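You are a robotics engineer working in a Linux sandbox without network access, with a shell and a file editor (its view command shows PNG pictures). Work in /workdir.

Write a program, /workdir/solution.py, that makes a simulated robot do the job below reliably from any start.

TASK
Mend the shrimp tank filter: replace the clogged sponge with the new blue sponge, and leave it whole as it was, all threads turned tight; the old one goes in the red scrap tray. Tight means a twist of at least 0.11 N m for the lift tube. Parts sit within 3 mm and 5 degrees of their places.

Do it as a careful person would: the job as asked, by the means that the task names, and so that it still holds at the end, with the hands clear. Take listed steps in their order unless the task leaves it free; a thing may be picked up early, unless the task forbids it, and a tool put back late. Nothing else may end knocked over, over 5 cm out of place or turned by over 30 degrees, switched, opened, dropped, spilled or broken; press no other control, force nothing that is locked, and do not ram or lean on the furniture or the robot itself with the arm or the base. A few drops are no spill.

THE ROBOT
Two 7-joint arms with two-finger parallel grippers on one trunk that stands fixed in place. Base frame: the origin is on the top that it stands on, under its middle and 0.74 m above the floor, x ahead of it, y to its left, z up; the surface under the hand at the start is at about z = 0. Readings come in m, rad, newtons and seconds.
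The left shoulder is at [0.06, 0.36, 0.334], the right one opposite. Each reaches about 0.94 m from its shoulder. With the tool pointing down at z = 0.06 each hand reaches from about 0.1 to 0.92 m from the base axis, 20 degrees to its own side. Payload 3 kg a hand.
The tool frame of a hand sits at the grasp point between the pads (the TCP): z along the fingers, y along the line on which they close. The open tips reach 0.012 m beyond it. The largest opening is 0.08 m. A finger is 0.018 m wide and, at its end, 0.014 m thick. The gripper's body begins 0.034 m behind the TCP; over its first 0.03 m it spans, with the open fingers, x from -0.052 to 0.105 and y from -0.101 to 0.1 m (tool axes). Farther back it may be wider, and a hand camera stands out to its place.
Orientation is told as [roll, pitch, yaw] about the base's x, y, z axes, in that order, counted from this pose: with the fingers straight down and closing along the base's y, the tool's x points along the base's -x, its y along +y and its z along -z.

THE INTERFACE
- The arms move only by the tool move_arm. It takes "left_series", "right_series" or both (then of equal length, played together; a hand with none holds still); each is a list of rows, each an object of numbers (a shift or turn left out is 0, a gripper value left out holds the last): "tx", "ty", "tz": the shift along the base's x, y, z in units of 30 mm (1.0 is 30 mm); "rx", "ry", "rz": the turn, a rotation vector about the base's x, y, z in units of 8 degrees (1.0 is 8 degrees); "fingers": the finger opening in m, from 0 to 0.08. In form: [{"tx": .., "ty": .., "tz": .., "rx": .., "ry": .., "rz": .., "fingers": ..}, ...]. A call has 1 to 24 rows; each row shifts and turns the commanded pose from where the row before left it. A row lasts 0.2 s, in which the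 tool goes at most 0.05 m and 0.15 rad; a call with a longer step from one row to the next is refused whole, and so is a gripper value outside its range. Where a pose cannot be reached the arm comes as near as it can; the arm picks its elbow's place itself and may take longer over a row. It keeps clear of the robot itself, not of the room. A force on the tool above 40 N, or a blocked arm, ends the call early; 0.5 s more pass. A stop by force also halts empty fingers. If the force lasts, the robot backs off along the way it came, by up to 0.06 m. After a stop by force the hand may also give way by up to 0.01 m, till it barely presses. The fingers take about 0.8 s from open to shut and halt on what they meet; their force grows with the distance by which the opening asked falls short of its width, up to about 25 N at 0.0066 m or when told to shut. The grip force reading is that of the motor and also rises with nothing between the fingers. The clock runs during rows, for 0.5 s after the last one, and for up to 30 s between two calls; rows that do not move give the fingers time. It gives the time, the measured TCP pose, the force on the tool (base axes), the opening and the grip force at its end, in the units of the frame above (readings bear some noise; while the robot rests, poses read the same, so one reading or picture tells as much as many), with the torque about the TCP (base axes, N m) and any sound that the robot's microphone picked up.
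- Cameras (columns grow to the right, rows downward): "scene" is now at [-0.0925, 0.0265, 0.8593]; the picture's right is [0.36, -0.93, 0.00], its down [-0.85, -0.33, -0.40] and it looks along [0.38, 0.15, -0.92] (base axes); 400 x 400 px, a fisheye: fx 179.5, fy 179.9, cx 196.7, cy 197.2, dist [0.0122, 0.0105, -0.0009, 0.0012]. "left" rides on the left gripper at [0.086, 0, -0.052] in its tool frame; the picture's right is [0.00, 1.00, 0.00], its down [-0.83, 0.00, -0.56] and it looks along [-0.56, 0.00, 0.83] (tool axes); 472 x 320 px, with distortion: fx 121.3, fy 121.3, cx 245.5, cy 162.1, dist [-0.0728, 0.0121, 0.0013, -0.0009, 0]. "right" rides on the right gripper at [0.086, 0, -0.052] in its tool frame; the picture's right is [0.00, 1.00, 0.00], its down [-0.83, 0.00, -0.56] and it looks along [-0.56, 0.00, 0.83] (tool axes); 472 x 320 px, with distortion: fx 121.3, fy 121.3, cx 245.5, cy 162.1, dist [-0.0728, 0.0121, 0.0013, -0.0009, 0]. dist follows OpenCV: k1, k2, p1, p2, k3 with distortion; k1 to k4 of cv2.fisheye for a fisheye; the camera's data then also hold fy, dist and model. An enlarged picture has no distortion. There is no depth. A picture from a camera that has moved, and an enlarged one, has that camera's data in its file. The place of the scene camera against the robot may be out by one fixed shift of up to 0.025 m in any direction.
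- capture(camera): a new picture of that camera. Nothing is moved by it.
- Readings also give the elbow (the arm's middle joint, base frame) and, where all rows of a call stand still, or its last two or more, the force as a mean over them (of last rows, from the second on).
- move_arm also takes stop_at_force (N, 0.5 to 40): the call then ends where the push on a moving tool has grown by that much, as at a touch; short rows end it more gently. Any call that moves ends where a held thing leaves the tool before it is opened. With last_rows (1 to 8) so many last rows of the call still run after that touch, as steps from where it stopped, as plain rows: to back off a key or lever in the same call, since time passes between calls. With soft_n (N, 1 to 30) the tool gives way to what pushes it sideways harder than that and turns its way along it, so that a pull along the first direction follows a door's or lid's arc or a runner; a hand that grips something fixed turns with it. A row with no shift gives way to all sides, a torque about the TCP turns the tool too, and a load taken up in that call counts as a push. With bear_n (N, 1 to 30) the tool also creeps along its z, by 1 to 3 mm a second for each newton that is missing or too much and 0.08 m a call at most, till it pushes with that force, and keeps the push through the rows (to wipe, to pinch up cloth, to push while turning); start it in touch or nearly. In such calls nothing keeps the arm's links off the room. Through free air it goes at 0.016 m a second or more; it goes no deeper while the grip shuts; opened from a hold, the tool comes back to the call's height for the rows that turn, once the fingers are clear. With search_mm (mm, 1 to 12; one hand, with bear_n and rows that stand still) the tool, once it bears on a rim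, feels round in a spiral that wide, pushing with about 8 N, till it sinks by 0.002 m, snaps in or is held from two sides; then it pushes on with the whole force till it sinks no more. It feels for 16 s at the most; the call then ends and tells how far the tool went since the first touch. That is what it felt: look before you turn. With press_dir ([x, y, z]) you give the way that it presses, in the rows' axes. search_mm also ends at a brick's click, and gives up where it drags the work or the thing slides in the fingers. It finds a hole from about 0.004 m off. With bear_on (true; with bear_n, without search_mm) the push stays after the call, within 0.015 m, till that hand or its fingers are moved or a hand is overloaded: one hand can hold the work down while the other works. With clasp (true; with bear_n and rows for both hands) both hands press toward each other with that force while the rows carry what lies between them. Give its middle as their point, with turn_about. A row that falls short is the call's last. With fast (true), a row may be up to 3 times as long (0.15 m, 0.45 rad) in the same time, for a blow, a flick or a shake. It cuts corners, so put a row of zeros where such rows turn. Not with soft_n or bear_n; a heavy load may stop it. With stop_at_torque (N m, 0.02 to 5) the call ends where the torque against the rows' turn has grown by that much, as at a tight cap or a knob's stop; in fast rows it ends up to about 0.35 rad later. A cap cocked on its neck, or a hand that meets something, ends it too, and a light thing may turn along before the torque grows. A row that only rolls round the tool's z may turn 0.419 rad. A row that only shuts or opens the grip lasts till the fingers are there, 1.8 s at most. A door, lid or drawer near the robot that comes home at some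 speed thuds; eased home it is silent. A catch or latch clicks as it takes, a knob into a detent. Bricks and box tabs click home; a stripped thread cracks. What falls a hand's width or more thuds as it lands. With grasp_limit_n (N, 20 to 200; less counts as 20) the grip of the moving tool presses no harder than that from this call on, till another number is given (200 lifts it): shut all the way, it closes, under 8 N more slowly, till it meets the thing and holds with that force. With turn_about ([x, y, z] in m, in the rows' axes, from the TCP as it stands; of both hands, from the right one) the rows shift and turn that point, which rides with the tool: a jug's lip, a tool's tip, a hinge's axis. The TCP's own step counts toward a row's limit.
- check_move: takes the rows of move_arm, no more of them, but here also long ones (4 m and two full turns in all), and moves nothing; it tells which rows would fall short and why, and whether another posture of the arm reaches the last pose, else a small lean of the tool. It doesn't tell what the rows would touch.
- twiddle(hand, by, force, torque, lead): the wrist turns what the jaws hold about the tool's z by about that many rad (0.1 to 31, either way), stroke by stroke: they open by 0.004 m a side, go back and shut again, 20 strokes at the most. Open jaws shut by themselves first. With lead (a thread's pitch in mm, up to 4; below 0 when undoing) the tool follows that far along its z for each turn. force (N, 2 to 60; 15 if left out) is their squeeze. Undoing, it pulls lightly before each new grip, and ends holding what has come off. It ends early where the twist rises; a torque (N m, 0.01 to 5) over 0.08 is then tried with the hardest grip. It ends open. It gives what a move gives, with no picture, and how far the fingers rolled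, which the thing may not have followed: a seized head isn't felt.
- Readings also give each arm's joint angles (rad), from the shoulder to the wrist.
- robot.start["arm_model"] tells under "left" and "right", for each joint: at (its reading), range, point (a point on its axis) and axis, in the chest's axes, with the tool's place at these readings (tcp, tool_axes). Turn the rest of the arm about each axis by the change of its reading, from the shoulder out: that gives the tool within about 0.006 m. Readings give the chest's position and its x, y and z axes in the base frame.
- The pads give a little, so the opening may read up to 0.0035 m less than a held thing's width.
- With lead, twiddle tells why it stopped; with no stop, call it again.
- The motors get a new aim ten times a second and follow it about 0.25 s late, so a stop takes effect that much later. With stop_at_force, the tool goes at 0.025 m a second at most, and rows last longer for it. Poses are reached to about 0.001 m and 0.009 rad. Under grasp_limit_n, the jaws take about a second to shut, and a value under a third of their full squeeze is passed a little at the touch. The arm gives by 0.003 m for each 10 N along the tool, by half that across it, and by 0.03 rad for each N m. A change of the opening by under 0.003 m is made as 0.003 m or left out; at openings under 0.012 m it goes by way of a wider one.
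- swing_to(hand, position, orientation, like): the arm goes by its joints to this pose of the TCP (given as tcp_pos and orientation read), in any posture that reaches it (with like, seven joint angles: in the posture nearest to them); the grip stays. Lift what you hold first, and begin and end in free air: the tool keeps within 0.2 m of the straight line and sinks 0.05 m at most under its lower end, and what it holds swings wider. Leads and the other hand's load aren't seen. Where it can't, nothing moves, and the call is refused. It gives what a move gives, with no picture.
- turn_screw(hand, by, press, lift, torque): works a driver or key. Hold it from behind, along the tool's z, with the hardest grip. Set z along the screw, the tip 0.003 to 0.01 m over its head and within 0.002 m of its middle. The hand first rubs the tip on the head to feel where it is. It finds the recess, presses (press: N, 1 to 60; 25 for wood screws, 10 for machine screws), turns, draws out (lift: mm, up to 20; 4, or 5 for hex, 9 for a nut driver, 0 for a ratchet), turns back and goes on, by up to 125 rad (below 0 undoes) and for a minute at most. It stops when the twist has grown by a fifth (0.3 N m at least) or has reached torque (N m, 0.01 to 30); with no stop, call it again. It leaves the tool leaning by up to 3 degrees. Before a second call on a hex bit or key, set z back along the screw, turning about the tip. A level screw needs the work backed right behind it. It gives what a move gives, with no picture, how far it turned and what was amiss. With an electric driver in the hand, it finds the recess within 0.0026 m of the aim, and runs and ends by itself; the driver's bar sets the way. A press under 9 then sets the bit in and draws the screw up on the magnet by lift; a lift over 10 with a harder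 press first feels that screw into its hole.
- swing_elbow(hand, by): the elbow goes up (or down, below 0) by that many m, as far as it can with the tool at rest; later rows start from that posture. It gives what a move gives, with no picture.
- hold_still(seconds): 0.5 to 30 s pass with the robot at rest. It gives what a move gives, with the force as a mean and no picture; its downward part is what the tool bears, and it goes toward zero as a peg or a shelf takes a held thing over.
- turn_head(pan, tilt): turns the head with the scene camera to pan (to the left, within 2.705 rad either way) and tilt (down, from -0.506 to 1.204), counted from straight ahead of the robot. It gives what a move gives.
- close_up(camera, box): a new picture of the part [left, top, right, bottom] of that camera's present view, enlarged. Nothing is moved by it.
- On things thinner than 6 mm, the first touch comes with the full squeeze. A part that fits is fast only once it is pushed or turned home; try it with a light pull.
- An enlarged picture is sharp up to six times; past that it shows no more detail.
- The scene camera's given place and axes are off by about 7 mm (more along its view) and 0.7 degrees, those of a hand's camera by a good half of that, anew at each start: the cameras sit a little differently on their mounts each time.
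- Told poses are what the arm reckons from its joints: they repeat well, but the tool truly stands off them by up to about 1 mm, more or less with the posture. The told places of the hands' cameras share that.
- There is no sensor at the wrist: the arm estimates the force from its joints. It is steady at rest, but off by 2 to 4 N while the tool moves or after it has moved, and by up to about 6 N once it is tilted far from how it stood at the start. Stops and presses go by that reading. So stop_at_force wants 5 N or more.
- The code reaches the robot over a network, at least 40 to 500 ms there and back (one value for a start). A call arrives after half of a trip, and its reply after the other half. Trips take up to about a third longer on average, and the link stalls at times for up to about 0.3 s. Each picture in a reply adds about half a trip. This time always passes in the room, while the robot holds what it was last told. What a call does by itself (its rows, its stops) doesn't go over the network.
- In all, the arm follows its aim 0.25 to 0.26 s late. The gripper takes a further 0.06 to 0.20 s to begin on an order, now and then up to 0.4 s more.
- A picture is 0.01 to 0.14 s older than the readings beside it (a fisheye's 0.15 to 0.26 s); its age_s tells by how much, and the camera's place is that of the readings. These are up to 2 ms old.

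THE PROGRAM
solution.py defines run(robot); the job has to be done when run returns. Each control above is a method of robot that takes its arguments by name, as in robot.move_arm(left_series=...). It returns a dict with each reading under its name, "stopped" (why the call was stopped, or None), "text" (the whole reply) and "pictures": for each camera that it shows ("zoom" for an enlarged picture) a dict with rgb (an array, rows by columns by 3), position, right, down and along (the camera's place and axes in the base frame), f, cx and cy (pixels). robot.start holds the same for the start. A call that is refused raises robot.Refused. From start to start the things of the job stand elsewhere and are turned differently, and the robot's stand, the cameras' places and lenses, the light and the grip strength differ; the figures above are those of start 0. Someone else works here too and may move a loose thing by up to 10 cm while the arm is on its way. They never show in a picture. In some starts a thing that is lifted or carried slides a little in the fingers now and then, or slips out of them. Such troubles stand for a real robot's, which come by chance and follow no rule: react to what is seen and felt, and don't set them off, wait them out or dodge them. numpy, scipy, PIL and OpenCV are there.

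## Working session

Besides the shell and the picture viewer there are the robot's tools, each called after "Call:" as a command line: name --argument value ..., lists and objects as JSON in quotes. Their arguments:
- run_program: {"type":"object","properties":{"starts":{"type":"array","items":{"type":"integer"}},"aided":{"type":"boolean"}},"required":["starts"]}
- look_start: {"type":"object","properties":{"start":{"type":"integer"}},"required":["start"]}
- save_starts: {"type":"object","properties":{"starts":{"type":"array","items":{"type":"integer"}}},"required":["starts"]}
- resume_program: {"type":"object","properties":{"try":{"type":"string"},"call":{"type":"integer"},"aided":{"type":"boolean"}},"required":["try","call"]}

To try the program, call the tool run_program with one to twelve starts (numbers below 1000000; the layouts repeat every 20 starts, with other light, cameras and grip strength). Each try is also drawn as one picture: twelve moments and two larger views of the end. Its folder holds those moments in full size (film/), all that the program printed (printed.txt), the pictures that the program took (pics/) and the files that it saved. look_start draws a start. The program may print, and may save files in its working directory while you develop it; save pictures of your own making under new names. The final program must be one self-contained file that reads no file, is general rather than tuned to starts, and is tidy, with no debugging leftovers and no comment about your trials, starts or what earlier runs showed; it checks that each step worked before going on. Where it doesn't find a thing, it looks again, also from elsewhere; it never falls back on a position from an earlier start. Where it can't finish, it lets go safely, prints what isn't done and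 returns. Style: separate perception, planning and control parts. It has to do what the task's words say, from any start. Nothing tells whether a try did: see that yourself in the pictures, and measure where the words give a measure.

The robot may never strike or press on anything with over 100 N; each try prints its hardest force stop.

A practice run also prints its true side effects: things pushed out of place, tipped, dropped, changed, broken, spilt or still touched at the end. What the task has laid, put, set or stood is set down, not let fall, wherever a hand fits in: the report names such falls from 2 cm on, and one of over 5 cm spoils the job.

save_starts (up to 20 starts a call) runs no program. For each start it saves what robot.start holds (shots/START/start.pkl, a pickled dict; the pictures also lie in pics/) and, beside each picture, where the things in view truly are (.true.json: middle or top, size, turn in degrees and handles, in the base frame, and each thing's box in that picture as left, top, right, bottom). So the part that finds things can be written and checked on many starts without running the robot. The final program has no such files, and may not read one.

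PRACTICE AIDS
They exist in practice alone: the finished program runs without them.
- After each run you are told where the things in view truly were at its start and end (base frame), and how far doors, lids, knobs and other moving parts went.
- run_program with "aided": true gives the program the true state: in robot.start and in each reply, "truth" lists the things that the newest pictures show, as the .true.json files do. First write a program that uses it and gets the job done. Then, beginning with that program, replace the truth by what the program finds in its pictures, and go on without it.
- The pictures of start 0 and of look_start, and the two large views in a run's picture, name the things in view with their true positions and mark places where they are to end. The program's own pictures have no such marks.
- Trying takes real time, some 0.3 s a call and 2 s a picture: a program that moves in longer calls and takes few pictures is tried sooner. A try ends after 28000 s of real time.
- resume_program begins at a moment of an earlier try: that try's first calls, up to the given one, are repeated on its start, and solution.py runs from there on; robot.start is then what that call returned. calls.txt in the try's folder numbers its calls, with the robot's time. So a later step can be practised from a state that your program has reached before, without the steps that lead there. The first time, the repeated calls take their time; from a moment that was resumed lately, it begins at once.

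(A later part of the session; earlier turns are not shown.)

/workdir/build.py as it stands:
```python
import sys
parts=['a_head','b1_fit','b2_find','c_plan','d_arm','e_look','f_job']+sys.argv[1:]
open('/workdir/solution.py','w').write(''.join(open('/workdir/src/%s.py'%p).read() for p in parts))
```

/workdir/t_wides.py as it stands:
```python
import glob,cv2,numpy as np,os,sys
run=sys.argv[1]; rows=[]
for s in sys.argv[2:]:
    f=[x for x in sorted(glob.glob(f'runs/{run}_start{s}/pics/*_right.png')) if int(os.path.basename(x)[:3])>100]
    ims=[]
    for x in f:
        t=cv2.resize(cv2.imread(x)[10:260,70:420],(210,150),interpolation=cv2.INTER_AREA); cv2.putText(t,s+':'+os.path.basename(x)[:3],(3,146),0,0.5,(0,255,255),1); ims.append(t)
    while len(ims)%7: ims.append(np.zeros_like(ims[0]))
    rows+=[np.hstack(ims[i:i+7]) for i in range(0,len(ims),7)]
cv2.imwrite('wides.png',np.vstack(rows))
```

Call:
run_program --starts '[107,102,119,108,95,116]' --aided true

```text
start 107: the program ran to its end; ended at 522 s after 472 calls; force stops 0; side effects: filter tube is still touched; picture: runs/066_start107/film.png
truly, at the start (base frame, m): sponge filter foot middle [0.303, 0.168, 0.068], turned -113.0 degrees; filter stone basket middle [0.303, 0.168, 0.032], turned -113.0 degrees; blue sponge middle [0.252, -0.001, 0.018], turned -67.0 degrees; white sponge middle [0.303, 0.168, 0.093], turned -113.0 degrees; filter top plate middle [0.303, 0.168, 0.114], turned -113.0 degrees; lift tube middle [0.303, 0.168, 0.157], turned -113.0 degrees; clogged sponge middle [0.303, 0.168, 0.062], turned -113.0 degrees; filter scrap top [0.522, -0.07, 0.004], turned -39.0 degrees; sponge filter leaflet middle [0.416, 0.407, 0.133], turned -30.0 degrees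; red scrap tray middle [0.522, -0.07, 0.015], turned -39.0 degrees
truly, at the end (base frame, m): sponge filter foot middle [0.303, 0.164, 0.068], turned -119.0 degrees; filter stone basket middle [0.303, 0.164, 0.032], turned -119.0 degrees; blue sponge middle [0.304, 0.164, 0.062], turned -74.0 degrees; white sponge middle [0.303, 0.165, 0.092], turned -110.0 degrees; filter top plate middle [0.303, 0.165, 0.113], turned -117.0 degrees; lift tube middle [0.303, 0.164, 0.156], turned -67.0 degrees; clogged sponge middle [0.52, -0.068, 0.022], turned -108.0 degrees; filter scrap top [0.523, -0.07, 0.004], turned -39.0 degrees; sponge filter leaflet middle [0.416, 0.407, 0.133], turned -30.0 degrees; red scrap tray middle [0.523, -0.07, 0.015], turned -39.0 degrees
undone [] | 
TEST phase 53 | free -10: foot -9 thread -1 | pressed -20: foot +0 thread +0 | pressed -20: foot +0 thread +0

start 102: the program ran to its end; ended at 605 s after 498 calls; force stops 0; side effects: filter tube is still touched; picture: runs/066_start102/film.png
truly, at the start (base frame, m): sponge filter foot middle [0.234, 0.142, 0.068], turned -55.0 degrees; filter stone basket middle [0.234, 0.142, 0.032], turned -55.0 degrees; blue sponge middle [0.373, 0.008, 0.018], turned 37.0 degrees; filter top plate middle [0.234, 0.142, 0.114], turned -55.0 degrees; lift tube middle [0.234, 0.142, 0.157], turned -55.0 degrees; clogged sponge middle [0.234, 0.142, 0.062], turned -55.0 degrees; filter scrap top [0.517, -0.101, 0.004], turned -53.0 degrees; red scrap tray middle [0.517, -0.101, 0.015], turned -53.0 degrees; sponge filter leaflet middle [0.458, 0.272, 0.133], turned -38.0 degrees
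truly, at the end (base frame, m): sponge filter foot middle [0.224, 0.134, 0.068], turned -62.0 degrees; filter stone basket middle [0.224, 0.134, 0.032], turned -62.0 degrees; blue sponge middle [0.224, 0.135, 0.062], turned -98.0 degrees; white sponge middle [0.224, 0.135, 0.092], turned -54.0 degrees; filter top plate middle [0.224, 0.135, 0.113], turned -59.0 degrees; lift tube middle [0.224, 0.134, 0.156], turned -27.0 degrees; clogged sponge middle [0.524, -0.093, 0.022], turned -111.0 degrees; filter scrap top [0.517, -0.101, 0.004], turned -54.0 degrees; sponge filter leaflet middle [0.458, 0.272, 0.133], turned -38.0 degrees; red scrap tray middle [0.517, -0.101, 0.015], turned -54.0 degrees
undone [] | 
TEST phase 36 | free -10: foot -10 thread +0 | pressed -20: foot +0 thread -1 | pressed -20: foot +0 thread +0

start 119: the program ran to its end; ended at 626 s after 515 calls; force stops 0; side effects: filter tube is still touched; picture: runs/066_start119/film.png
truly, at the start (base frame, m): sponge filter foot middle [0.199, 0.239, 0.068], turned -56.0 degrees; filter stone basket middle [0.199, 0.239, 0.032], turned -56.0 degrees; blue sponge middle [0.273, 0.007, 0.018], turned 40.0 degrees; white sponge middle [0.199, 0.239, 0.093], turned -56.0 degrees; filter top plate middle [0.199, 0.239, 0.114], turned -56.0 degrees; lift tube middle [0.199, 0.239, 0.157], turned -56.0 degrees; clogged sponge middle [0.199, 0.239, 0.062], turned -56.0 degrees; filter scrap top [0.467, 0.011, 0.004], turned 38.0 degrees; sponge filter leaflet middle [0.36, 0.368, 0.133], turned -46.0 degrees; red scrap tray middle [0.467, 0.011, 0.015], turned 38.0 degrees
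truly, at the end (base frame, m): sponge filter foot middle [0.197, 0.233, 0.068], turned -68.0 degrees; filter stone basket middle [0.197, 0.233, 0.032], turned -65.0 degrees; blue sponge middle [0.196, 0.234, 0.062], turned -30.0 degrees; white sponge middle [0.197, 0.233, 0.093], turned -30.0 degrees; filter top plate middle [0.197, 0.233, 0.113], turned -25.0 degrees; lift tube middle [0.197, 0.233, 0.156], turned -14.0 degrees; clogged sponge middle [0.465, 0.013, 0.022], turned -97.0 degrees; filter scrap top [0.467, 0.011, 0.004], turned 38.0 degrees; sponge filter leaflet middle [0.36, 0.368, 0.133], turned -46.0 degrees; red scrap tray middle [0.467, 0.011, 0.015], turned 38.0 degrees
undone [] | take@296:something has been moved
TEST phase 54 | free -10: foot -9 thread -1 | pressed -20: foot +0 thread +0 | pressed -20: foot -1 thread +1

start 108: the program ran to its end; ended at 611 s after 518 calls; force stops 0; side effects: filter tube is still touched; picture: runs/066_start108/film.png
truly, at the start (base frame, m): sponge filter foot middle [0.219, 0.206, 0.068], turned 11.0 degrees; filter stone basket middle [0.219, 0.206, 0.032], turned 11.0 degrees; blue sponge middle [0.467, 0.112, 0.018], turned -144.0 degrees; white sponge middle [0.219, 0.206, 0.093], turned 11.0 degrees; filter top plate middle [0.219, 0.206, 0.114], turned 11.0 degrees; lift tube middle [0.219, 0.206, 0.157], turned 11.0 degrees; clogged sponge middle [0.219, 0.206, 0.062], turned 11.0 degrees; filter scrap top [0.616, 0.135, 0.004], turned -40.0 degrees; sponge filter leaflet middle [0.405, 0.493, 0.133], turned -50.0 degrees; red scrap tray middle [0.616, 0.135, 0.015], turned -40.0 degrees
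truly, at the end (base frame, m): sponge filter foot middle [0.218, 0.2, 0.068], turned 5.0 degrees; filter stone basket middle [0.218, 0.2, 0.032], turned 5.0 degrees; blue sponge middle [0.218, 0.2, 0.062], turned 37.0 degrees; white sponge middle [0.218, 0.199, 0.093], turned 8.0 degrees; filter top plate middle [0.218, 0.199, 0.113], turned 5.0 degrees; lift tube middle [0.218, 0.2, 0.156], turned 57.0 degrees; clogged sponge middle [0.615, 0.137, 0.022], turned 44.0 degrees; filter scrap top [0.616, 0.135, 0.004], turned -40.0 degrees; sponge filter leaflet middle [0.405, 0.493, 0.133], turned -50.0 degrees; red scrap tray middle [0.616, 0.135, 0.015], turned -40.0 degrees
undone [] | 
TEST phase 54 | free -10: foot -8 thread -2 | pressed -20: foot +0 thread +0 | pressed -20: foot +0 thread +0

start 95: the program ran to its end; ended at 671 s after 616 calls; force stops 0; side effects: filter tube is still touched; picture: runs/066_start95/film.png
truly, at the start (base frame, m): sponge filter foot middle [0.371, 0.3, 0.068], turned -90.0 degrees; filter stone basket middle [0.371, 0.3, 0.032], turned -90.0 degrees; blue sponge middle [0.233, 0.159, 0.018], turned 28.0 degrees; white sponge middle [0.371, 0.3, 0.093], turned -90.0 degrees; filter top plate middle [0.371, 0.3, 0.114], turned -90.0 degrees; lift tube middle [0.371, 0.3, 0.157], turned -90.0 degrees; clogged sponge middle [0.371, 0.3, 0.062], turned -90.0 degrees; filter scrap top [0.516, 0.166, 0.004], turned -26.0 degrees; sponge filter leaflet middle [0.475, 0.505, 0.133], turned -46.0 degrees; red scrap tray middle [0.516, 0.166, 0.015], turned -26.0 degrees
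truly, at the end (base frame, m): sponge filter foot middle [0.362, 0.3, 0.068], turned -103.0 degrees; filter stone basket middle [0.362, 0.3, 0.032], turned -103.0 degrees; blue sponge middle [0.362, 0.301, 0.062], turned 156.0 degrees; white sponge middle [0.362, 0.301, 0.092], turned -91.0 degrees; filter top plate middle [0.362, 0.301, 0.113], turned -113.0 degrees; lift tube middle [0.362, 0.3, 0.156], turned -83.0 degrees; clogged sponge middle [0.513, 0.166, 0.022], turned -89.0 degrees; filter scrap top [0.517, 0.166, 0.004], turned -26.0 degrees; sponge filter leaflet middle [0.475, 0.505, 0.133], turned -46.0 degrees; red scrap tray middle [0.517, 0.166, 0.015], turned -26.0 degrees
undone [] | take@190:the white sponge clings to the stem | mount@343:the blue sponge has slipped from th
TEST phase 21 | free -10: foot -8 thread -1 | pressed -20: foot +0 thread +0 | pressed -20: foot -1 thread +0

start 116: the program ran to its end; ended at 773 s after 689 calls; force stops 0; side effects: filter tube is still touched; picture: runs/066_start116/film.png
truly, at the start (base frame, m): sponge filter foot middle [0.196, 0.266, 0.068], turned -75.0 degrees; filter stone basket middle [0.196, 0.266, 0.032], turned -75.0 degrees; blue sponge middle [0.258, 0.12, 0.018], turned 140.0 degrees; white sponge middle [0.196, 0.266, 0.093], turned -75.0 degrees; filter top plate middle [0.196, 0.266, 0.114], turned -75.0 degrees; lift tube middle [0.196, 0.266, 0.157], turned -75.0 degrees; clogged sponge middle [0.196, 0.266, 0.062], turned -75.0 degrees; filter scrap top [0.435, 0.015, 0.004], turned -28.0 degrees; sponge filter leaflet middle [0.371, 0.442, 0.133], turned -50.0 degrees; red scrap tray middle [0.435, 0.015, 0.015], turned -28.0 degrees
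truly, at the end (base frame, m): sponge filter foot middle [0.196, 0.258, 0.068], turned -76.0 degrees; filter stone basket middle [0.195, 0.258, 0.032], turned -76.0 degrees; blue sponge middle [0.195, 0.258, 0.062], turned 137.0 degrees; white sponge middle [0.196, 0.258, 0.092], turned -70.0 degrees; filter top plate middle [0.196, 0.257, 0.113], turned -65.0 degrees; lift tube middle [0.196, 0.258, 0.156], turned -44.0 degrees; clogged sponge middle [0.451, 0.007, 0.022], turned -67.0 degrees; filter scrap top [0.435, 0.015, 0.004], turned -28.0 degrees; sponge filter leaflet middle [0.371, 0.442, 0.133], turned -50.0 degrees; red scrap tray middle [0.435, 0.015, 0.015], turned -28.0 degrees
undone [] | 
TEST phase 33 | free -10: foot -9 thread +0 | pressed -20: foot +0 thread -2 | pressed -20: foot -1 thread +1
```

```bash
cd /workdir
for s in 107 102 119 108 95 116; do echo "== $s $(grep -o 'range.*' runs/066_start$s/trace.txt)"; awk '/== mount lift tube|== mount  lift tube/{on=1} on' runs/066_start$s/trace.txt | grep "twist\|screw_on\|measure_tube" | awk '/twist/{printf "%s%s(%s) ", ($4=="True"?"*":""), $8, $6} /screw_on/{printf "%s| ", ($4=="True"?"STALL":"")} /measure_tube/{printf "r%.1f ", $5*1000} END{print ""}' | fold -w 220; done; grep "==\|!!" runs/066_start116/trace.txt | cut -c1-60 | tr '\n' ';'
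```

```text
== 107 range [ 99.9 339.9]
165(-0.0) | r7.6 r7.2 165(0.2) | r5.4 r5.3 165(0.2) | r3.4 r3.4 165(-0.1) | r1.7 r1.3 365(0.2) 325(0.1) 285(-0.1) 245(-0.3) *227(0.8) STALL| r0.5 r0.2 *389(0.7) STALL| r0.3 r0.3 *400(0.5) STALL| r0.4 
== 102 range [ 99.5 339.5]
170(0.0) | r7.4 r7.5 *188(0.3) STALL| r5.8 r5.6 170(0.4) | r3.7 r3.8 170(0.4) | r1.8 r1.8 342(-0.5) 302(-0.4) 262(0.4) 222(-0.2) 182(-0.5) *182(1.7) STALL| r0.3 r0.4 *408(0.8) STALL| r0.6 r0.3 *408(0.4) STALL| r0.5 
== 119 range [ 99.7 339.7]
176(0.2) | r7.7 r7.6 176(0.3) | r5.6 r5.7 176(-0.1) | r3.6 r3.6 176(0.0) | r1.6 r1.5 376(-0.1) 336(0.1) 296(-0.3) 256(-1.4) *225(1.8) STALL| r0.3 r0.5 *409(0.8) STALL| r0.6 r0.5 *410(0.7) STALL| r0.4 
== 108 range [100.5 340.5]
174(0.1) | r7.6 r7.4 174(0.2) | r5.5 r5.4 174(0.0) | r3.5 r3.6 174(0.3) | r1.4 r1.5 374(-0.2) 334(0.1) 294(-0.2) 254(-1.4) 214(0.2) *213(2.2) STALL| r0.3 r0.2 *408(0.8) STALL| r0.5 r0.5 *411(0.6) STALL| r0.2 
== 95 range [ 99.8 339.8]
*332(4.7) | r9.1 r8.9 *199(0.5) STALL| r7.2 r7.0 164(0.6) | r4.9 r5.2 164(0.5) | r3.2 r3.2 164(0.6) | r1.0 r0.8 364(0.2) 324(0.2) 284(-0.1) 244(-0.0) 204(0.6) *181(2.4) STALL| r0.2 r0.2 *400(0.8) STALL| r0.2 r0.3 *397(1.
3) STALL| r0.3 
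== 116 range [210.9 280.9]
267(-0.2) | r8.7 r8.8 267(0.2) | r7.5 r7.6 267(-0.1) | r6.8 r6.8 267(-0.1) | r5.8 r5.8 267(0.2) | r5.1 r4.9 267(-0.0) | r4.2 r4.0 267(-0.0) | r3.1 r3.2 267(0.1) | r2.1 r1.9 287(0.4) 267(-0.1) | r1.2 r1.3 337(-0.3) 297(0.
2) 267(-0.1) | r0.4 r0.2 337(0.1) *303(0.6) STALL| r0.3 r0.2 *373(0.5) STALL| r0.3 r0.3 *373(0.8) STALL| r0.4 
   0    0.0 == survey ;  17   19.2 == calibrate ;  39   31.6 == unscrew ; 230  245.0 == park lift tube; 245  266.0 == take top plate ; 260  283.7 == park top plate; 274  303.1 == take white sponge ; 300  334.4 == park white sponge; 317  352.6 == take clogged sponge ; 339  381.0 == scrap clogged sponge; 353  399.7 == take blue sponge ; 372  416.5 == mount blue sponge; 397  440.4 == take white sponge ; 423  461.0 == mount white sponge; 449  488.8 == take top plate ; 463  502.0 == mount top plate; 485  529.5 == take lift tube ; 500  545.0 == mount lift tube; 667  740.3 == inspect ;
```

```bash
cd /workdir && python3 build.py && cp solution.py solution_067.py && awk 'length>120' solution.py | wc -l && python3 -m pyflakes solution.py 2>&1 | head; grep -n "open(\|truth\|pickle\|start [0-9]" solution.py | head; diff solution_053.py solution.py | head -90
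```

```text
0
python3.13: No module named pyflakes
1338,1339c1338,1341
< SOFT_GRIP = 22  # N: with this grip the fingers slip on the tube at about 0.25 N m, twice the twist that is asked
< STALL_TORQUE = 0.25
---
> SOFT_GRIP = 22  # N
> FIRM_GRIP = 40  # N: bears the push on the tube, yet slips at about 0.45 N m, before the foot turns
> ENTRY_TORQUE = 0.25  # N m: ends the first stroke if the thread does not take
> SEAT_TORQUE = 0.35  # N m: the 0.11 that is asked, and more than the reading may be out by
1548,1551c1550
<         """One stroke down the thread.
< 
<         Tells whether the tube has come to stand so fast that the fingers slip on it, and whether it did so at once.
<         """
---
>         """One stroke down the thread. Tells whether it stalled: the twist rose, or the firm grip slipped."""
1553,1554c1552,1555
<         lowest, slips = arms.pos[2] - 0.007, []
<         while arms.aim.heading > low + deg(3) and arms.pos[2] > lowest:
---
>         if world.hold:
>             self.twist(low, 0.65, PRESS / 2, stop_at_torque=ENTRY_TORQUE)
>             return False
>         while arms.aim.heading > low + deg(3):
1556,1568c1557,1561
<             press = PRESS / 2 if world.hold else PRESS if world.tube_rise > 0.002 else SEAT_PRESS
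<             stopped, slid = self.twist(max(low, arms.aim.heading - free), 0.65, press, stop_at_torque=STALL_TORQUE)
<             slips.append(slid > (0.0007 if stopped else 0.0015))
<             if (stopped or slips[-1]) and not world.hold:
<                 if sum(slips) > 1:
<                     return True, slips[0]
<                 if arms.aim.heading < low + deg(15):
<                     break
<                 if self.twist(arms.aim.heading - deg(20), 0.4, press)[1] > 0.0009:
<                     return True, slips[0]
<             elif stopped:
<                 break
<         return False, False
---
>             spin, press = (0.65, PRESS) if world.tube_rise > 0.002 else (0.4, SEAT_PRESS)
>             stopped, slid = self.twist(max(low, arms.aim.heading - free), spin, press, stop_at_torque=SEAT_TORQUE)
>             if stopped or slid > 0.0015:
>                 return True
>         return False
1571c1564
<         """Screws the tube down, stroke by stroke, until it is seen to be seated and a new grip turns it no further."""
---
>         """Screws the tube down until it is seen to be seated, has stalled, and stalls at once in two new grips."""
1575c1568
<         for _ in range(8 + math.ceil(deg(2500) / (high - low))):
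---
>         for _ in range(10 + math.ceil(deg(2500) / (high - low))):
1577c1570
<                 self.grip_tube(high, SOFT_GRIP)
---
>                 self.grip_tube(high, FIRM_GRIP)
1579,1580c1572
<             stalled, at_once = self.screw_on(low)
<             stalls += stalled
---
>             stalled = self.screw_on(low)
1581a1574
>             stalls = stalls + 1 if stalled and swept < deg(45) else int(stalled)
1585,1586c1578
<             fast = (at_once and stalls > 1) or stalls > 3
<             if world.tube_rise < 0.003 and (fast or idle > deg(600)):
---
>             if world.tube_rise < 0.003 and (stalls > 2 or idle > deg(600)):
1590c1582
<             if fast or idle > deg(700):
---
>             if stalls > 2 or idle > deg(700):
```

Call:
run_program --starts '[122,127,139,128,135,136,125,134,130,133]'

```text
start 122: the program ran to its end; ended at 670 s after 513 calls; force stops 0; side effects: none; picture: runs/067_start122/film.png
truly, at the start (base frame, m): sponge filter foot middle [0.234, 0.142, 0.068], turned -55.0 degrees; filter stone basket middle [0.234, 0.142, 0.032], turned -55.0 degrees; blue sponge middle [0.373, 0.008, 0.018], turned 37.0 degrees; white sponge middle [0.234, 0.142, 0.093], turned -55.0 degrees; filter top plate middle [0.234, 0.142, 0.114], turned -55.0 degrees; lift tube middle [0.234, 0.142, 0.157], turned -55.0 degrees; clogged sponge middle [0.234, 0.142, 0.062], turned -55.0 degrees; filter scrap top [0.517, -0.101, 0.004], turned -53.0 degrees; sponge filter leaflet middle [0.458, 0.272, 0.133], turned -38.0 degrees; red scrap tray middle [0.517, -0.101, 0.015], turned -53.0 degrees
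truly, at the end (base frame, m): sponge filter foot middle [0.231, 0.13, 0.068], turned -53.0 degrees; filter stone basket middle [0.23, 0.13, 0.032], turned -53.0 degrees; blue sponge middle [0.23, 0.129, 0.062], turned -93.0 degrees; white sponge middle [0.231, 0.129, 0.093], turned -49.0 degrees; filter top plate middle [0.231, 0.129, 0.114], turned -7.0 degrees; lift tube middle [0.231, 0.13, 0.157], turned -4.0 degrees; clogged sponge middle [0.503, -0.084, 0.022], turned -89.0 degrees; filter scrap top [0.517, -0.101, 0.004], turned -53.0 degrees; sponge filter leaflet middle [0.458, 0.272, 0.133], turned -38.0 degrees; red scrap tray middle [0.517, -0.101, 0.015], turned -53.0 degrees
The filter is mended and the clogged sponge is in the scrap tray.

start 127: the program ran to its end; ended at 665 s after 569 calls; force stops 0; side effects: none; picture: runs/067_start127/film.png
truly, at the start (base frame, m): sponge filter foot middle [0.303, 0.168, 0.068], turned -113.0 degrees; filter stone basket middle [0.303, 0.168, 0.032], turned -113.0 degrees; blue sponge middle [0.252, -0.001, 0.018], turned -67.0 degrees; white sponge middle [0.303, 0.168, 0.093], turned -113.0 degrees; filter top plate middle [0.303, 0.168, 0.114], turned -113.0 degrees; lift tube middle [0.303, 0.168, 0.157], turned -113.0 degrees; clogged sponge middle [0.303, 0.168, 0.062], turned -113.0 degrees; filter scrap top [0.522, -0.07, 0.004], turned -39.0 degrees; sponge filter leaflet middle [0.416, 0.407, 0.133], turned -30.0 degrees; red scrap tray middle [0.522, -0.07, 0.015], turned -39.0 degrees
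truly, at the end (base frame, m): sponge filter foot middle [0.305, 0.156, 0.068], turned -120.0 degrees; filter stone basket middle [0.305, 0.156, 0.032], turned -120.0 degrees; blue sponge middle [0.305, 0.156, 0.062], turned -55.0 degrees; white sponge middle [0.306, 0.156, 0.093], turned -127.0 degrees; filter top plate middle [0.306, 0.156, 0.114], turned -115.0 degrees; lift tube middle [0.305, 0.156, 0.157], turned -124.0 degrees; clogged sponge middle [0.535, -0.082, 0.022], turned -142.0 degrees; filter scrap top [0.522, -0.07, 0.004], turned -39.0 degrees; sponge filter leaflet middle [0.416, 0.407, 0.133], turned -30.0 degrees; red scrap tray middle [0.522, -0.07, 0.015], turned -39.0 degrees
Setback: the white sponge has slipped from the hand.
The filter is mended and the clogged sponge is in the scrap tray.

start 139: the program ran to its end; ended at 777 s after 665 calls; force stops 0; side effects: none; picture: runs/067_start139/film.png
truly, at the start (base frame, m): sponge filter foot middle [0.199, 0.239, 0.068], turned -56.0 degrees; filter stone basket middle [0.199, 0.239, 0.032], turned -56.0 degrees; blue sponge middle [0.273, 0.007, 0.018], turned 40.0 degrees; white sponge middle [0.199, 0.239, 0.093], turned -56.0 degrees; filter top plate middle [0.199, 0.239, 0.114], turned -56.0 degrees; lift tube middle [0.199, 0.239, 0.157], turned -56.0 degrees; clogged sponge middle [0.199, 0.239, 0.062], turned -56.0 degrees; filter scrap top [0.467, 0.011, 0.004], turned 38.0 degrees; sponge filter leaflet middle [0.36, 0.368, 0.133], turned -46.0 degrees; red scrap tray middle [0.467, 0.011, 0.015], turned 38.0 degrees
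truly, at the end (base frame, m): sponge filter foot middle [0.193, 0.231, 0.068], turned -57.0 degrees; filter stone basket middle [0.194, 0.232, 0.032], turned -56.0 degrees; blue sponge middle [0.194, 0.231, 0.062], turned -34.0 degrees; white sponge middle [0.194, 0.231, 0.093], turned -80.0 degrees; filter top plate middle [0.193, 0.231, 0.114], turned -16.0 degrees; lift tube middle [0.193, 0.231, 0.157], turned -9.0 degrees; clogged sponge middle [0.465, 0.012, 0.022], turned -59.0 degrees; filter scrap top [0.467, 0.011, 0.004], turned 38.0 degrees; sponge filter leaflet middle [0.36, 0.368, 0.133], turned -46.0 degrees; red scrap tray middle [0.467, 0.011, 0.015], turned 38.0 degrees
Setback: the clogged sponge has slipped from the hand.
Setback: the clogged sponge has slipped from the hand.
The filter is mended and the clogged sponge is in the scrap tray.

start 128: the program ran to its end; ended at 708 s after 476 calls; force stops 0; side effects: none; picture: runs/067_start128/film.png
truly, at the start (base frame, m): sponge filter foot middle [0.219, 0.206, 0.068], turned 11.0 degrees; filter stone basket middle [0.219, 0.206, 0.032], turned 11.0 degrees; blue sponge middle [0.467, 0.112, 0.018], turned -144.0 degrees; white sponge middle [0.219, 0.206, 0.093], turned 11.0 degrees; filter top plate middle [0.219, 0.206, 0.114], turned 11.0 degrees; lift tube middle [0.219, 0.206, 0.157], turned 11.0 degrees; clogged sponge middle [0.219, 0.206, 0.062], turned 11.0 degrees; filter scrap top [0.616, 0.135, 0.004], turned -40.0 degrees; sponge filter leaflet middle [0.405, 0.493, 0.133], turned -50.0 degrees; red scrap tray middle [0.616, 0.135, 0.015], turned -40.0 degrees; water test box middle [0.212, 0.792, 0.05], turned -50.0 degrees
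truly, at the end (base frame, m): sponge filter foot middle [0.218, 0.201, 0.068], turned 10.0 degrees; filter stone basket middle [0.218, 0.201, 0.032], turned 10.0 degrees; blue sponge middle [0.217, 0.202, 0.062], turned -93.0 degrees; white sponge middle [0.217, 0.202, 0.093], turned -3.0 degrees; filter top plate middle [0.217, 0.201, 0.114], turned 50.0 degrees; lift tube middle [0.218, 0.201, 0.157], turned 60.0 degrees; clogged sponge middle [0.615, 0.134, 0.022], turned 5.0 degrees; filter scrap top [0.617, 0.134, 0.004], turned -40.0 degrees; red scrap tray middle [0.617, 0.134, 0.015], turned -40.0 degrees
The filter is mended and the clogged sponge is in the scrap tray.

start 135: the program ran to its end; ended at 707 s after 581 calls; force stops 0; side effects: none; picture: runs/067_start135/film.png
truly, at the start (base frame, m): sponge filter foot middle [0.371, 0.3, 0.068], turned -90.0 degrees; filter stone basket middle [0.371, 0.3, 0.032], turned -90.0 degrees; blue sponge middle [0.233, 0.159, 0.018], turned 28.0 degrees; white sponge middle [0.371, 0.3, 0.093], turned -90.0 degrees; filter top plate middle [0.371, 0.3, 0.114], turned -90.0 degrees; lift tube middle [0.371, 0.3, 0.157], turned -90.0 degrees; clogged sponge middle [0.371, 0.3, 0.062], turned -90.0 degrees; filter scrap top [0.516, 0.166, 0.004], turned -26.0 degrees; sponge filter leaflet middle [0.475, 0.505, 0.133], turned -46.0 degrees; red scrap tray middle [0.516, 0.166, 0.015], turned -26.0 degrees
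truly, at the end (base frame, m): sponge filter foot middle [0.366, 0.301, 0.068], turned -88.0 degrees; filter stone basket middle [0.365, 0.301, 0.032], turned -88.0 degrees; blue sponge middle [0.365, 0.301, 0.062], turned 150.0 degrees; white sponge middle [0.365, 0.301, 0.093], turned -95.0 degrees; filter top plate middle [0.365, 0.3, 0.114], turned -82.0 degrees; lift tube middle [0.366, 0.301, 0.157], turned -68.0 degrees; clogged sponge middle [0.53, 0.158, 0.022], turned 3.0 degrees; filter scrap top [0.516, 0.166, 0.004], turned -26.0 degrees; red scrap tray middle [0.516, 0.166, 0.015], turned -26.0 degrees
The filter is mended and the clogged sponge is in the scrap tray.

start 136: the program ran to its end; ended at 734 s after 651 calls; force stops 0; side effects: none; picture: runs/067_start136/film.png
truly, at the start (base frame, m): sponge filter foot middle [0.196, 0.266, 0.068], turned -75.0 degrees; filter stone basket middle [0.196, 0.266, 0.032], turned -75.0 degrees; blue sponge middle [0.258, 0.12, 0.018], turned 140.0 degrees; white sponge middle [0.196, 0.266, 0.093], turned -75.0 degrees; filter top plate middle [0.196, 0.266, 0.114], turned -75.0 degrees; lift tube middle [0.196, 0.266, 0.157], turned -75.0 degrees; clogged sponge middle [0.196, 0.266, 0.062], turned -75.0 degrees; filter scrap top [0.435, 0.015, 0.004], turned -28.0 degrees; sponge filter leaflet middle [0.371, 0.442, 0.133], turned -50.0 degrees; red scrap tray middle [0.435, 0.015, 0.015], turned -28.0 degrees
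truly, at the end (base frame, m): sponge filter foot middle [0.192, 0.261, 0.068], turned -69.0 degrees; filter stone basket middle [0.192, 0.261, 0.032], turned -69.0 degrees; blue sponge middle [0.192, 0.261, 0.062], turned 135.0 degrees; white sponge middle [0.191, 0.261, 0.093], turned -60.0 degrees; filter top plate middle [0.192, 0.261, 0.114], turned -48.0 degrees; lift tube middle [0.192, 0.261, 0.157], turned -21.0 degrees; clogged sponge middle [0.452, 0.007, 0.022], turned -64.0 degrees; filter scrap top [0.435, 0.015, 0.004], turned -28.0 degrees; red scrap tray middle [0.435, 0.015, 0.015], turned -28.0 degrees; sponge filter leaflet middle [0.371, 0.442, 0.133], turned -50.0 degrees
The filter is mended and the clogged sponge is in the scrap tray.

start 125: the program ran to its end; ended at 542 s after 465 calls; force stops 0; side effects: none; picture: runs/067_start125/film.png
truly, at the start (base frame, m): sponge filter foot middle [0.2, 0.238, 0.068], turned -34.0 degrees; filter stone basket middle [0.2, 0.238, 0.032], turned -34.0 degrees; blue sponge middle [0.178, 0.043, 0.018], turned -34.0 degrees; white sponge middle [0.2, 0.238, 0.093], turned -34.0 degrees; filter top plate middle [0.2, 0.238, 0.114], turned -34.0 degrees; lift tube middle [0.2, 0.238, 0.157], turned -34.0 degrees; clogged sponge middle [0.2, 0.238, 0.062], turned -34.0 degrees; filter scrap top [0.44, -0.03, 0.004], turned -46.0 degrees; sponge filter leaflet middle [0.34, 0.402, 0.133], turned -36.0 degrees; red scrap tray middle [0.44, -0.03, 0.015], turned -46.0 degrees
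truly, at the end (base frame, m): sponge filter foot middle [0.194, 0.235, 0.068], turned -31.0 degrees; filter stone basket middle [0.194, 0.235, 0.032], turned -31.0 degrees; blue sponge middle [0.194, 0.236, 0.062], turned -19.0 degrees; white sponge middle [0.195, 0.234, 0.093], turned -41.0 degrees; filter top plate middle [0.194, 0.234, 0.114], turned -30.0 degrees; lift tube middle [0.194, 0.235, 0.157], turned 10.0 degrees; clogged sponge middle [0.424, -0.013, 0.022], turned -49.0 degrees; filter scrap top [0.439, -0.029, 0.004], turned -46.0 degrees; red scrap tray middle [0.439, -0.029, 0.015], turned -46.0 degrees; sponge filter leaflet middle [0.34, 0.402, 0.133], turned -36.0 degrees
The filter is mended and the clogged sponge is in the scrap tray.

start 134: the program ran to its end; ended at 545 s after 478 calls; force stops 0; side effects: none; picture: runs/067_start134/film.png
truly, at the start (base frame, m): sponge filter foot middle [0.145, 0.167, 0.068], turned -63.0 degrees; filter stone basket middle [0.145, 0.167, 0.032], turned -63.0 degrees; blue sponge middle [0.398, 0.133, 0.018], turned -95.0 degrees; white sponge middle [0.145, 0.167, 0.093], turned -63.0 degrees; filter top plate middle [0.145, 0.167, 0.114], turned -63.0 degrees; lift tube middle [0.145, 0.167, 0.157], turned -63.0 degrees; clogged sponge middle [0.145, 0.167, 0.062], turned -63.0 degrees; filter scrap top [0.438, -0.059, 0.004], turned -48.0 degrees; sponge filter leaflet middle [0.434, 0.411, 0.133], turned -44.0 degrees; red scrap tray middle [0.438, -0.059, 0.015], turned -48.0 degrees
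truly, at the end (base frame, m): sponge filter foot middle [0.147, 0.159, 0.068], turned -69.0 degrees; filter stone basket middle [0.147, 0.159, 0.032], turned -68.0 degrees; blue sponge middle [0.147, 0.16, 0.062], turned -78.0 degrees; white sponge middle [0.147, 0.159, 0.093], turned -28.0 degrees; filter top plate middle [0.148, 0.159, 0.114], turned -65.0 degrees; lift tube middle [0.147, 0.159, 0.157], turned -32.0 degrees; clogged sponge middle [0.438, -0.059, 0.022], turned -85.0 degrees; filter scrap top [0.437, -0.058, 0.004], turned -48.0 degrees; red scrap tray middle [0.437, -0.058, 0.015], turned -48.0 degrees; sponge filter leaflet middle [0.434, 0.411, 0.133], turned -44.0 degrees
The filter is mended and the clogged sponge is in the scrap tray.

start 130: the program ran to its end; ended at 632 s after 476 calls; force stops 0; side effects: none; picture: runs/067_start130/film.png
truly, at the start (base frame, m): sponge filter foot middle [0.291, 0.142, 0.068], turned -5.0 degrees; filter stone basket middle [0.291, 0.142, 0.032], turned -5.0 degrees; blue sponge middle [0.441, 0.052, 0.018], turned 44.0 degrees; white sponge middle [0.291, 0.142, 0.093], turned -5.0 degrees; filter top plate middle [0.291, 0.142, 0.114], turned -5.0 degrees; lift tube middle [0.291, 0.142, 0.157], turned -5.0 degrees; clogged sponge middle [0.291, 0.142, 0.062], turned -5.0 degrees; filter scrap top [0.422, -0.125, 0.004], turned -73.0 degrees; sponge filter leaflet middle [0.409, 0.404, 0.133], turned -55.0 degrees; red scrap tray middle [0.422, -0.125, 0.015], turned -73.0 degrees
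truly, at the end (base frame, m): sponge filter foot middle [0.287, 0.138, 0.068], turned -7.0 degrees; filter stone basket middle [0.287, 0.138, 0.032], turned -6.0 degrees; blue sponge middle [0.287, 0.138, 0.062], turned -12.0 degrees; white sponge middle [0.287, 0.138, 0.093], turned -12.0 degrees; filter top plate middle [0.288, 0.138, 0.114], turned 67.0 degrees; lift tube middle [0.287, 0.138, 0.157], turned 45.0 degrees; clogged sponge middle [0.413, -0.104, 0.022], turned -41.0 degrees; filter scrap top [0.421, -0.125, 0.004], turned -73.0 degrees; sponge filter leaflet middle [0.409, 0.404, 0.133], turned -55.0 degrees; red scrap tray middle [0.421, -0.125, 0.015], turned -73.0 degrees
Setback: the top plate has slipped from the hand.
The filter is mended and the clogged sponge is in the scrap tray.

start 133: the program ran to its end; ended at 621 s after 481 calls; force stops 0; side effects: none; picture: runs/067_start133/film.png
truly, at the start (base frame, m): sponge filter foot middle [0.125, 0.144, 0.068], turned -25.0 degrees; filter stone basket middle [0.125, 0.144, 0.032], turned -25.0 degrees; blue sponge middle [0.179, -0.027, 0.018], turned -87.0 degrees; white sponge middle [0.125, 0.144, 0.093], turned -25.0 degrees; filter top plate middle [0.125, 0.144, 0.114], turned -25.0 degrees; lift tube middle [0.125, 0.144, 0.157], turned -25.0 degrees; clogged sponge middle [0.125, 0.144, 0.062], turned -25.0 degrees; filter scrap top [0.41, 0.026, 0.004], turned 141.0 degrees; sponge filter leaflet middle [0.404, 0.312, 0.133], turned -46.0 degrees; red scrap tray middle [0.41, 0.026, 0.015], turned 141.0 degrees
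truly, at the end (base frame, m): sponge filter foot middle [0.126, 0.137, 0.068], turned -21.0 degrees; filter stone basket middle [0.126, 0.137, 0.032], turned -21.0 degrees; blue sponge middle [0.125, 0.137, 0.062], turned -148.0 degrees; white sponge middle [0.125, 0.137, 0.093], turned -13.0 degrees; filter top plate middle [0.125, 0.138, 0.114], turned -24.0 degrees; lift tube middle [0.126, 0.137, 0.157], turned 2.0 degrees; clogged sponge middle [0.392, 0.04, 0.022], turned -29.0 degrees; filter scrap top [0.41, 0.026, 0.004], turned 141.0 degrees; sponge filter leaflet middle [0.404, 0.312, 0.133], turned -46.0 degrees; red scrap tray middle [0.41, 0.026, 0.015], turned 141.0 degrees
The filter is mended and the clogged sponge is in the scrap tray.
```

```bash
cd /workdir; python3 build.py x_rig x_test x_check; for s in 122 127 139 128 135 136 125 134 130 133; do echo -n "$s: "; tail -n 3 runs/067_start$s/calls.txt | head -1; done; python3 t_wides.py 067 127 139 130
```

```text
122: 511 669.6 s move_arm
127: 567 664.4 s move_arm
139: 663 776.5 s move_arm
128: 474 706.8 s move_arm
135: 579 706.0 s move_arm
136: 649 734.0 s move_arm
125: 463 541.4 s move_arm
134: 476 544.1 s move_arm
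130: 474 631.0 s move_arm
133: 479 620.1 s move_arm
```

View /workdir/wides.png

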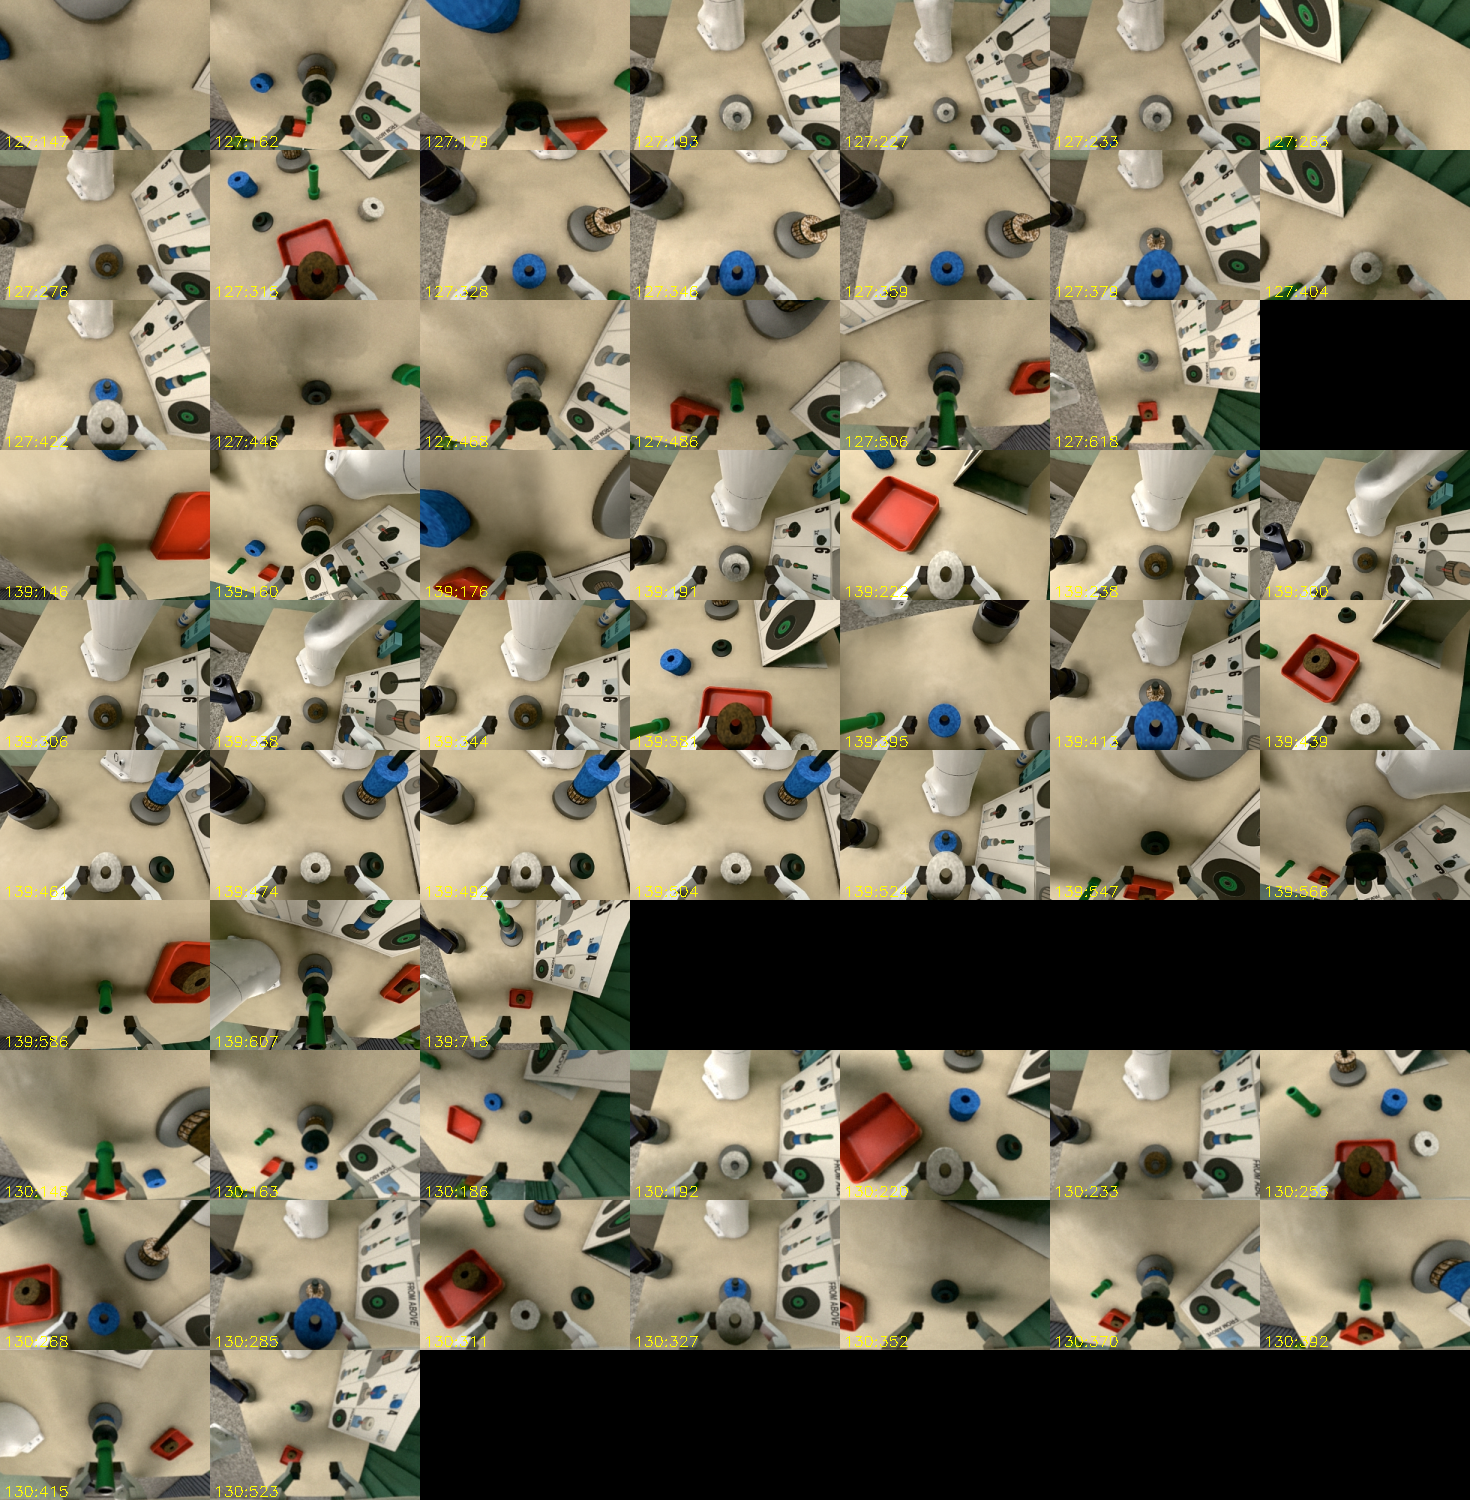

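Call:
resume_program --try "067_start122" --call 511 --aided true

```text
start 122: the program ran to its end; ended at 695 s after 17 calls; force stops 0; side effects: filter tube is still touched; picture: runs/068_start122/film.png
truly, at the start (base frame, m): sponge filter foot middle [0.234, 0.142, 0.068], turned -55.0 degrees; filter stone basket middle [0.234, 0.142, 0.032], turned -55.0 degrees; blue sponge middle [0.373, 0.008, 0.018], turned 37.0 degrees; white sponge middle [0.234, 0.142, 0.093], turned -55.0 degrees; filter top plate middle [0.234, 0.142, 0.114], turned -55.0 degrees; lift tube middle [0.234, 0.142, 0.157], turned -55.0 degrees; clogged sponge middle [0.234, 0.142, 0.062], turned -55.0 degrees; filter scrap top [0.517, -0.101, 0.004], turned -53.0 degrees; sponge filter leaflet middle [0.458, 0.272, 0.133], turned -38.0 degrees; red scrap tray middle [0.517, -0.101, 0.015], turned -53.0 degrees
truly, at the end (base frame, m): sponge filter foot middle [0.231, 0.129, 0.068], turned -63.0 degrees; filter stone basket middle [0.23, 0.129, 0.032], turned -63.0 degrees; blue sponge middle [0.231, 0.129, 0.062], turned -103.0 degrees; white sponge middle [0.231, 0.128, 0.093], turned -59.0 degrees; filter top plate middle [0.232, 0.128, 0.113], turned -17.0 degrees; lift tube middle [0.231, 0.129, 0.156], turned -14.0 degrees; clogged sponge middle [0.503, -0.084, 0.022], turned -89.0 degrees; filter scrap top [0.517, -0.101, 0.004], turned -53.0 degrees; sponge filter leaflet middle [0.458, 0.272, 0.133], turned -38.0 degrees; red scrap tray middle [0.517, -0.101, 0.015], turned -53.0 degrees
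TEST phase 49 | free -10: foot -10 thread +0 | pressed -20: foot +0 thread +0 | pressed -20: foot +0 thread +0
```

Call:
resume_program --try "067_start127" --call 567 --aided true

```text
start 127: the program ran to its end; ended at 688 s after 17 calls; force stops 0; side effects: filter tube is still touched; picture: runs/069_start127/film.png
truly, at the start (base frame, m): sponge filter foot middle [0.303, 0.168, 0.068], turned -113.0 degrees; filter stone basket middle [0.303, 0.168, 0.032], turned -113.0 degrees; blue sponge middle [0.252, -0.001, 0.018], turned -67.0 degrees; white sponge middle [0.303, 0.168, 0.093], turned -113.0 degrees; filter top plate middle [0.303, 0.168, 0.114], turned -113.0 degrees; lift tube middle [0.303, 0.168, 0.157], turned -113.0 degrees; clogged sponge middle [0.303, 0.168, 0.062], turned -113.0 degrees; filter scrap top [0.522, -0.07, 0.004], turned -39.0 degrees; sponge filter leaflet middle [0.416, 0.407, 0.133], turned -30.0 degrees; red scrap tray middle [0.522, -0.07, 0.015], turned -39.0 degrees
truly, at the end (base frame, m): sponge filter foot middle [0.305, 0.155, 0.068], turned -131.0 degrees; filter stone basket middle [0.304, 0.155, 0.032], turned -130.0 degrees; blue sponge middle [0.305, 0.155, 0.062], turned -66.0 degrees; white sponge middle [0.306, 0.155, 0.092], turned -138.0 degrees; filter top plate middle [0.306, 0.155, 0.113], turned -126.0 degrees; lift tube middle [0.305, 0.155, 0.156], turned -135.0 degrees; clogged sponge middle [0.535, -0.082, 0.022], turned -142.0 degrees; filter scrap top [0.522, -0.07, 0.004], turned -39.0 degrees; sponge filter leaflet middle [0.416, 0.407, 0.133], turned -30.0 degrees; red scrap tray middle [0.522, -0.07, 0.015], turned -39.0 degrees
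TEST phase -4 | free -10: foot -10 thread +0 | pressed -20: foot +0 thread -1 | pressed -20: foot -1 thread +1
```

Call:
resume_program --try "067_start139" --call 663 --aided true

```text
start 139: the program ran to its end; ended at 800 s after 17 calls; force stops 0; side effects: filter tube is still touched; picture: runs/070_start139/film.png
truly, at the start (base frame, m): sponge filter foot middle [0.199, 0.239, 0.068], turned -56.0 degrees; filter stone basket middle [0.199, 0.239, 0.032], turned -56.0 degrees; blue sponge middle [0.273, 0.007, 0.018], turned 40.0 degrees; white sponge middle [0.199, 0.239, 0.093], turned -56.0 degrees; filter top plate middle [0.199, 0.239, 0.114], turned -56.0 degrees; lift tube middle [0.199, 0.239, 0.157], turned -56.0 degrees; clogged sponge middle [0.199, 0.239, 0.062], turned -56.0 degrees; filter scrap top [0.467, 0.011, 0.004], turned 38.0 degrees; sponge filter leaflet middle [0.36, 0.368, 0.133], turned -46.0 degrees; red scrap tray middle [0.467, 0.011, 0.015], turned 38.0 degrees
truly, at the end (base frame, m): sponge filter foot middle [0.193, 0.231, 0.068], turned -67.0 degrees; filter stone basket middle [0.194, 0.231, 0.032], turned -67.0 degrees; blue sponge middle [0.194, 0.231, 0.062], turned -44.0 degrees; white sponge middle [0.194, 0.231, 0.092], turned -90.0 degrees; filter top plate middle [0.193, 0.23, 0.113], turned -27.0 degrees; lift tube middle [0.193, 0.231, 0.156], turned -19.0 degrees; clogged sponge middle [0.465, 0.012, 0.022], turned -59.0 degrees; filter scrap top [0.467, 0.011, 0.004], turned 38.0 degrees; sponge filter leaflet middle [0.36, 0.368, 0.133], turned -46.0 degrees; red scrap tray middle [0.467, 0.011, 0.015], turned 38.0 degrees
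TEST phase 48 | free -10: foot -10 thread +0 | pressed -20: foot +0 thread +0 | pressed -20: foot +0 thread +0
```

Call:
resume_program --try "067_start128" --call 474 --aided true

```text
start 128: the program ran to its end; ended at 735 s after 17 calls; force stops 0; side effects: filter tube is still touched; picture: runs/071_start128/film.png
truly, at the start (base frame, m): sponge filter foot middle [0.219, 0.206, 0.068], turned 11.0 degrees; filter stone basket middle [0.219, 0.206, 0.032], turned 11.0 degrees; blue sponge middle [0.467, 0.112, 0.018], turned -144.0 degrees; white sponge middle [0.219, 0.206, 0.093], turned 11.0 degrees; filter top plate middle [0.219, 0.206, 0.114], turned 11.0 degrees; lift tube middle [0.219, 0.206, 0.157], turned 11.0 degrees; clogged sponge middle [0.219, 0.206, 0.062], turned 11.0 degrees; filter scrap top [0.616, 0.135, 0.004], turned -40.0 degrees; sponge filter leaflet middle [0.405, 0.493, 0.133], turned -50.0 degrees; red scrap tray middle [0.616, 0.135, 0.015], turned -40.0 degrees; water test box middle [0.212, 0.792, 0.05], turned -50.0 degrees
truly, at the end (base frame, m): sponge filter foot middle [0.218, 0.201, 0.068], turned 0.0 degrees; filter stone basket middle [0.218, 0.201, 0.032], turned 0.0 degrees; blue sponge middle [0.218, 0.201, 0.062], turned -102.0 degrees; white sponge middle [0.218, 0.201, 0.093], turned -12.0 degrees; filter top plate middle [0.218, 0.2, 0.113], turned 41.0 degrees; lift tube middle [0.218, 0.201, 0.156], turned 50.0 degrees; clogged sponge middle [0.615, 0.134, 0.022], turned 5.0 degrees; filter scrap top [0.617, 0.134, 0.004], turned -40.0 degrees; sponge filter leaflet middle [0.405, 0.493, 0.133], turned -50.0 degrees; red scrap tray middle [0.617, 0.134, 0.015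], turned -40.0 degrees
TEST phase 50 | free -10: foot -9 thread +0 | pressed -20: foot -1 thread +0 | pressed -20: foot +0 thread +0
```

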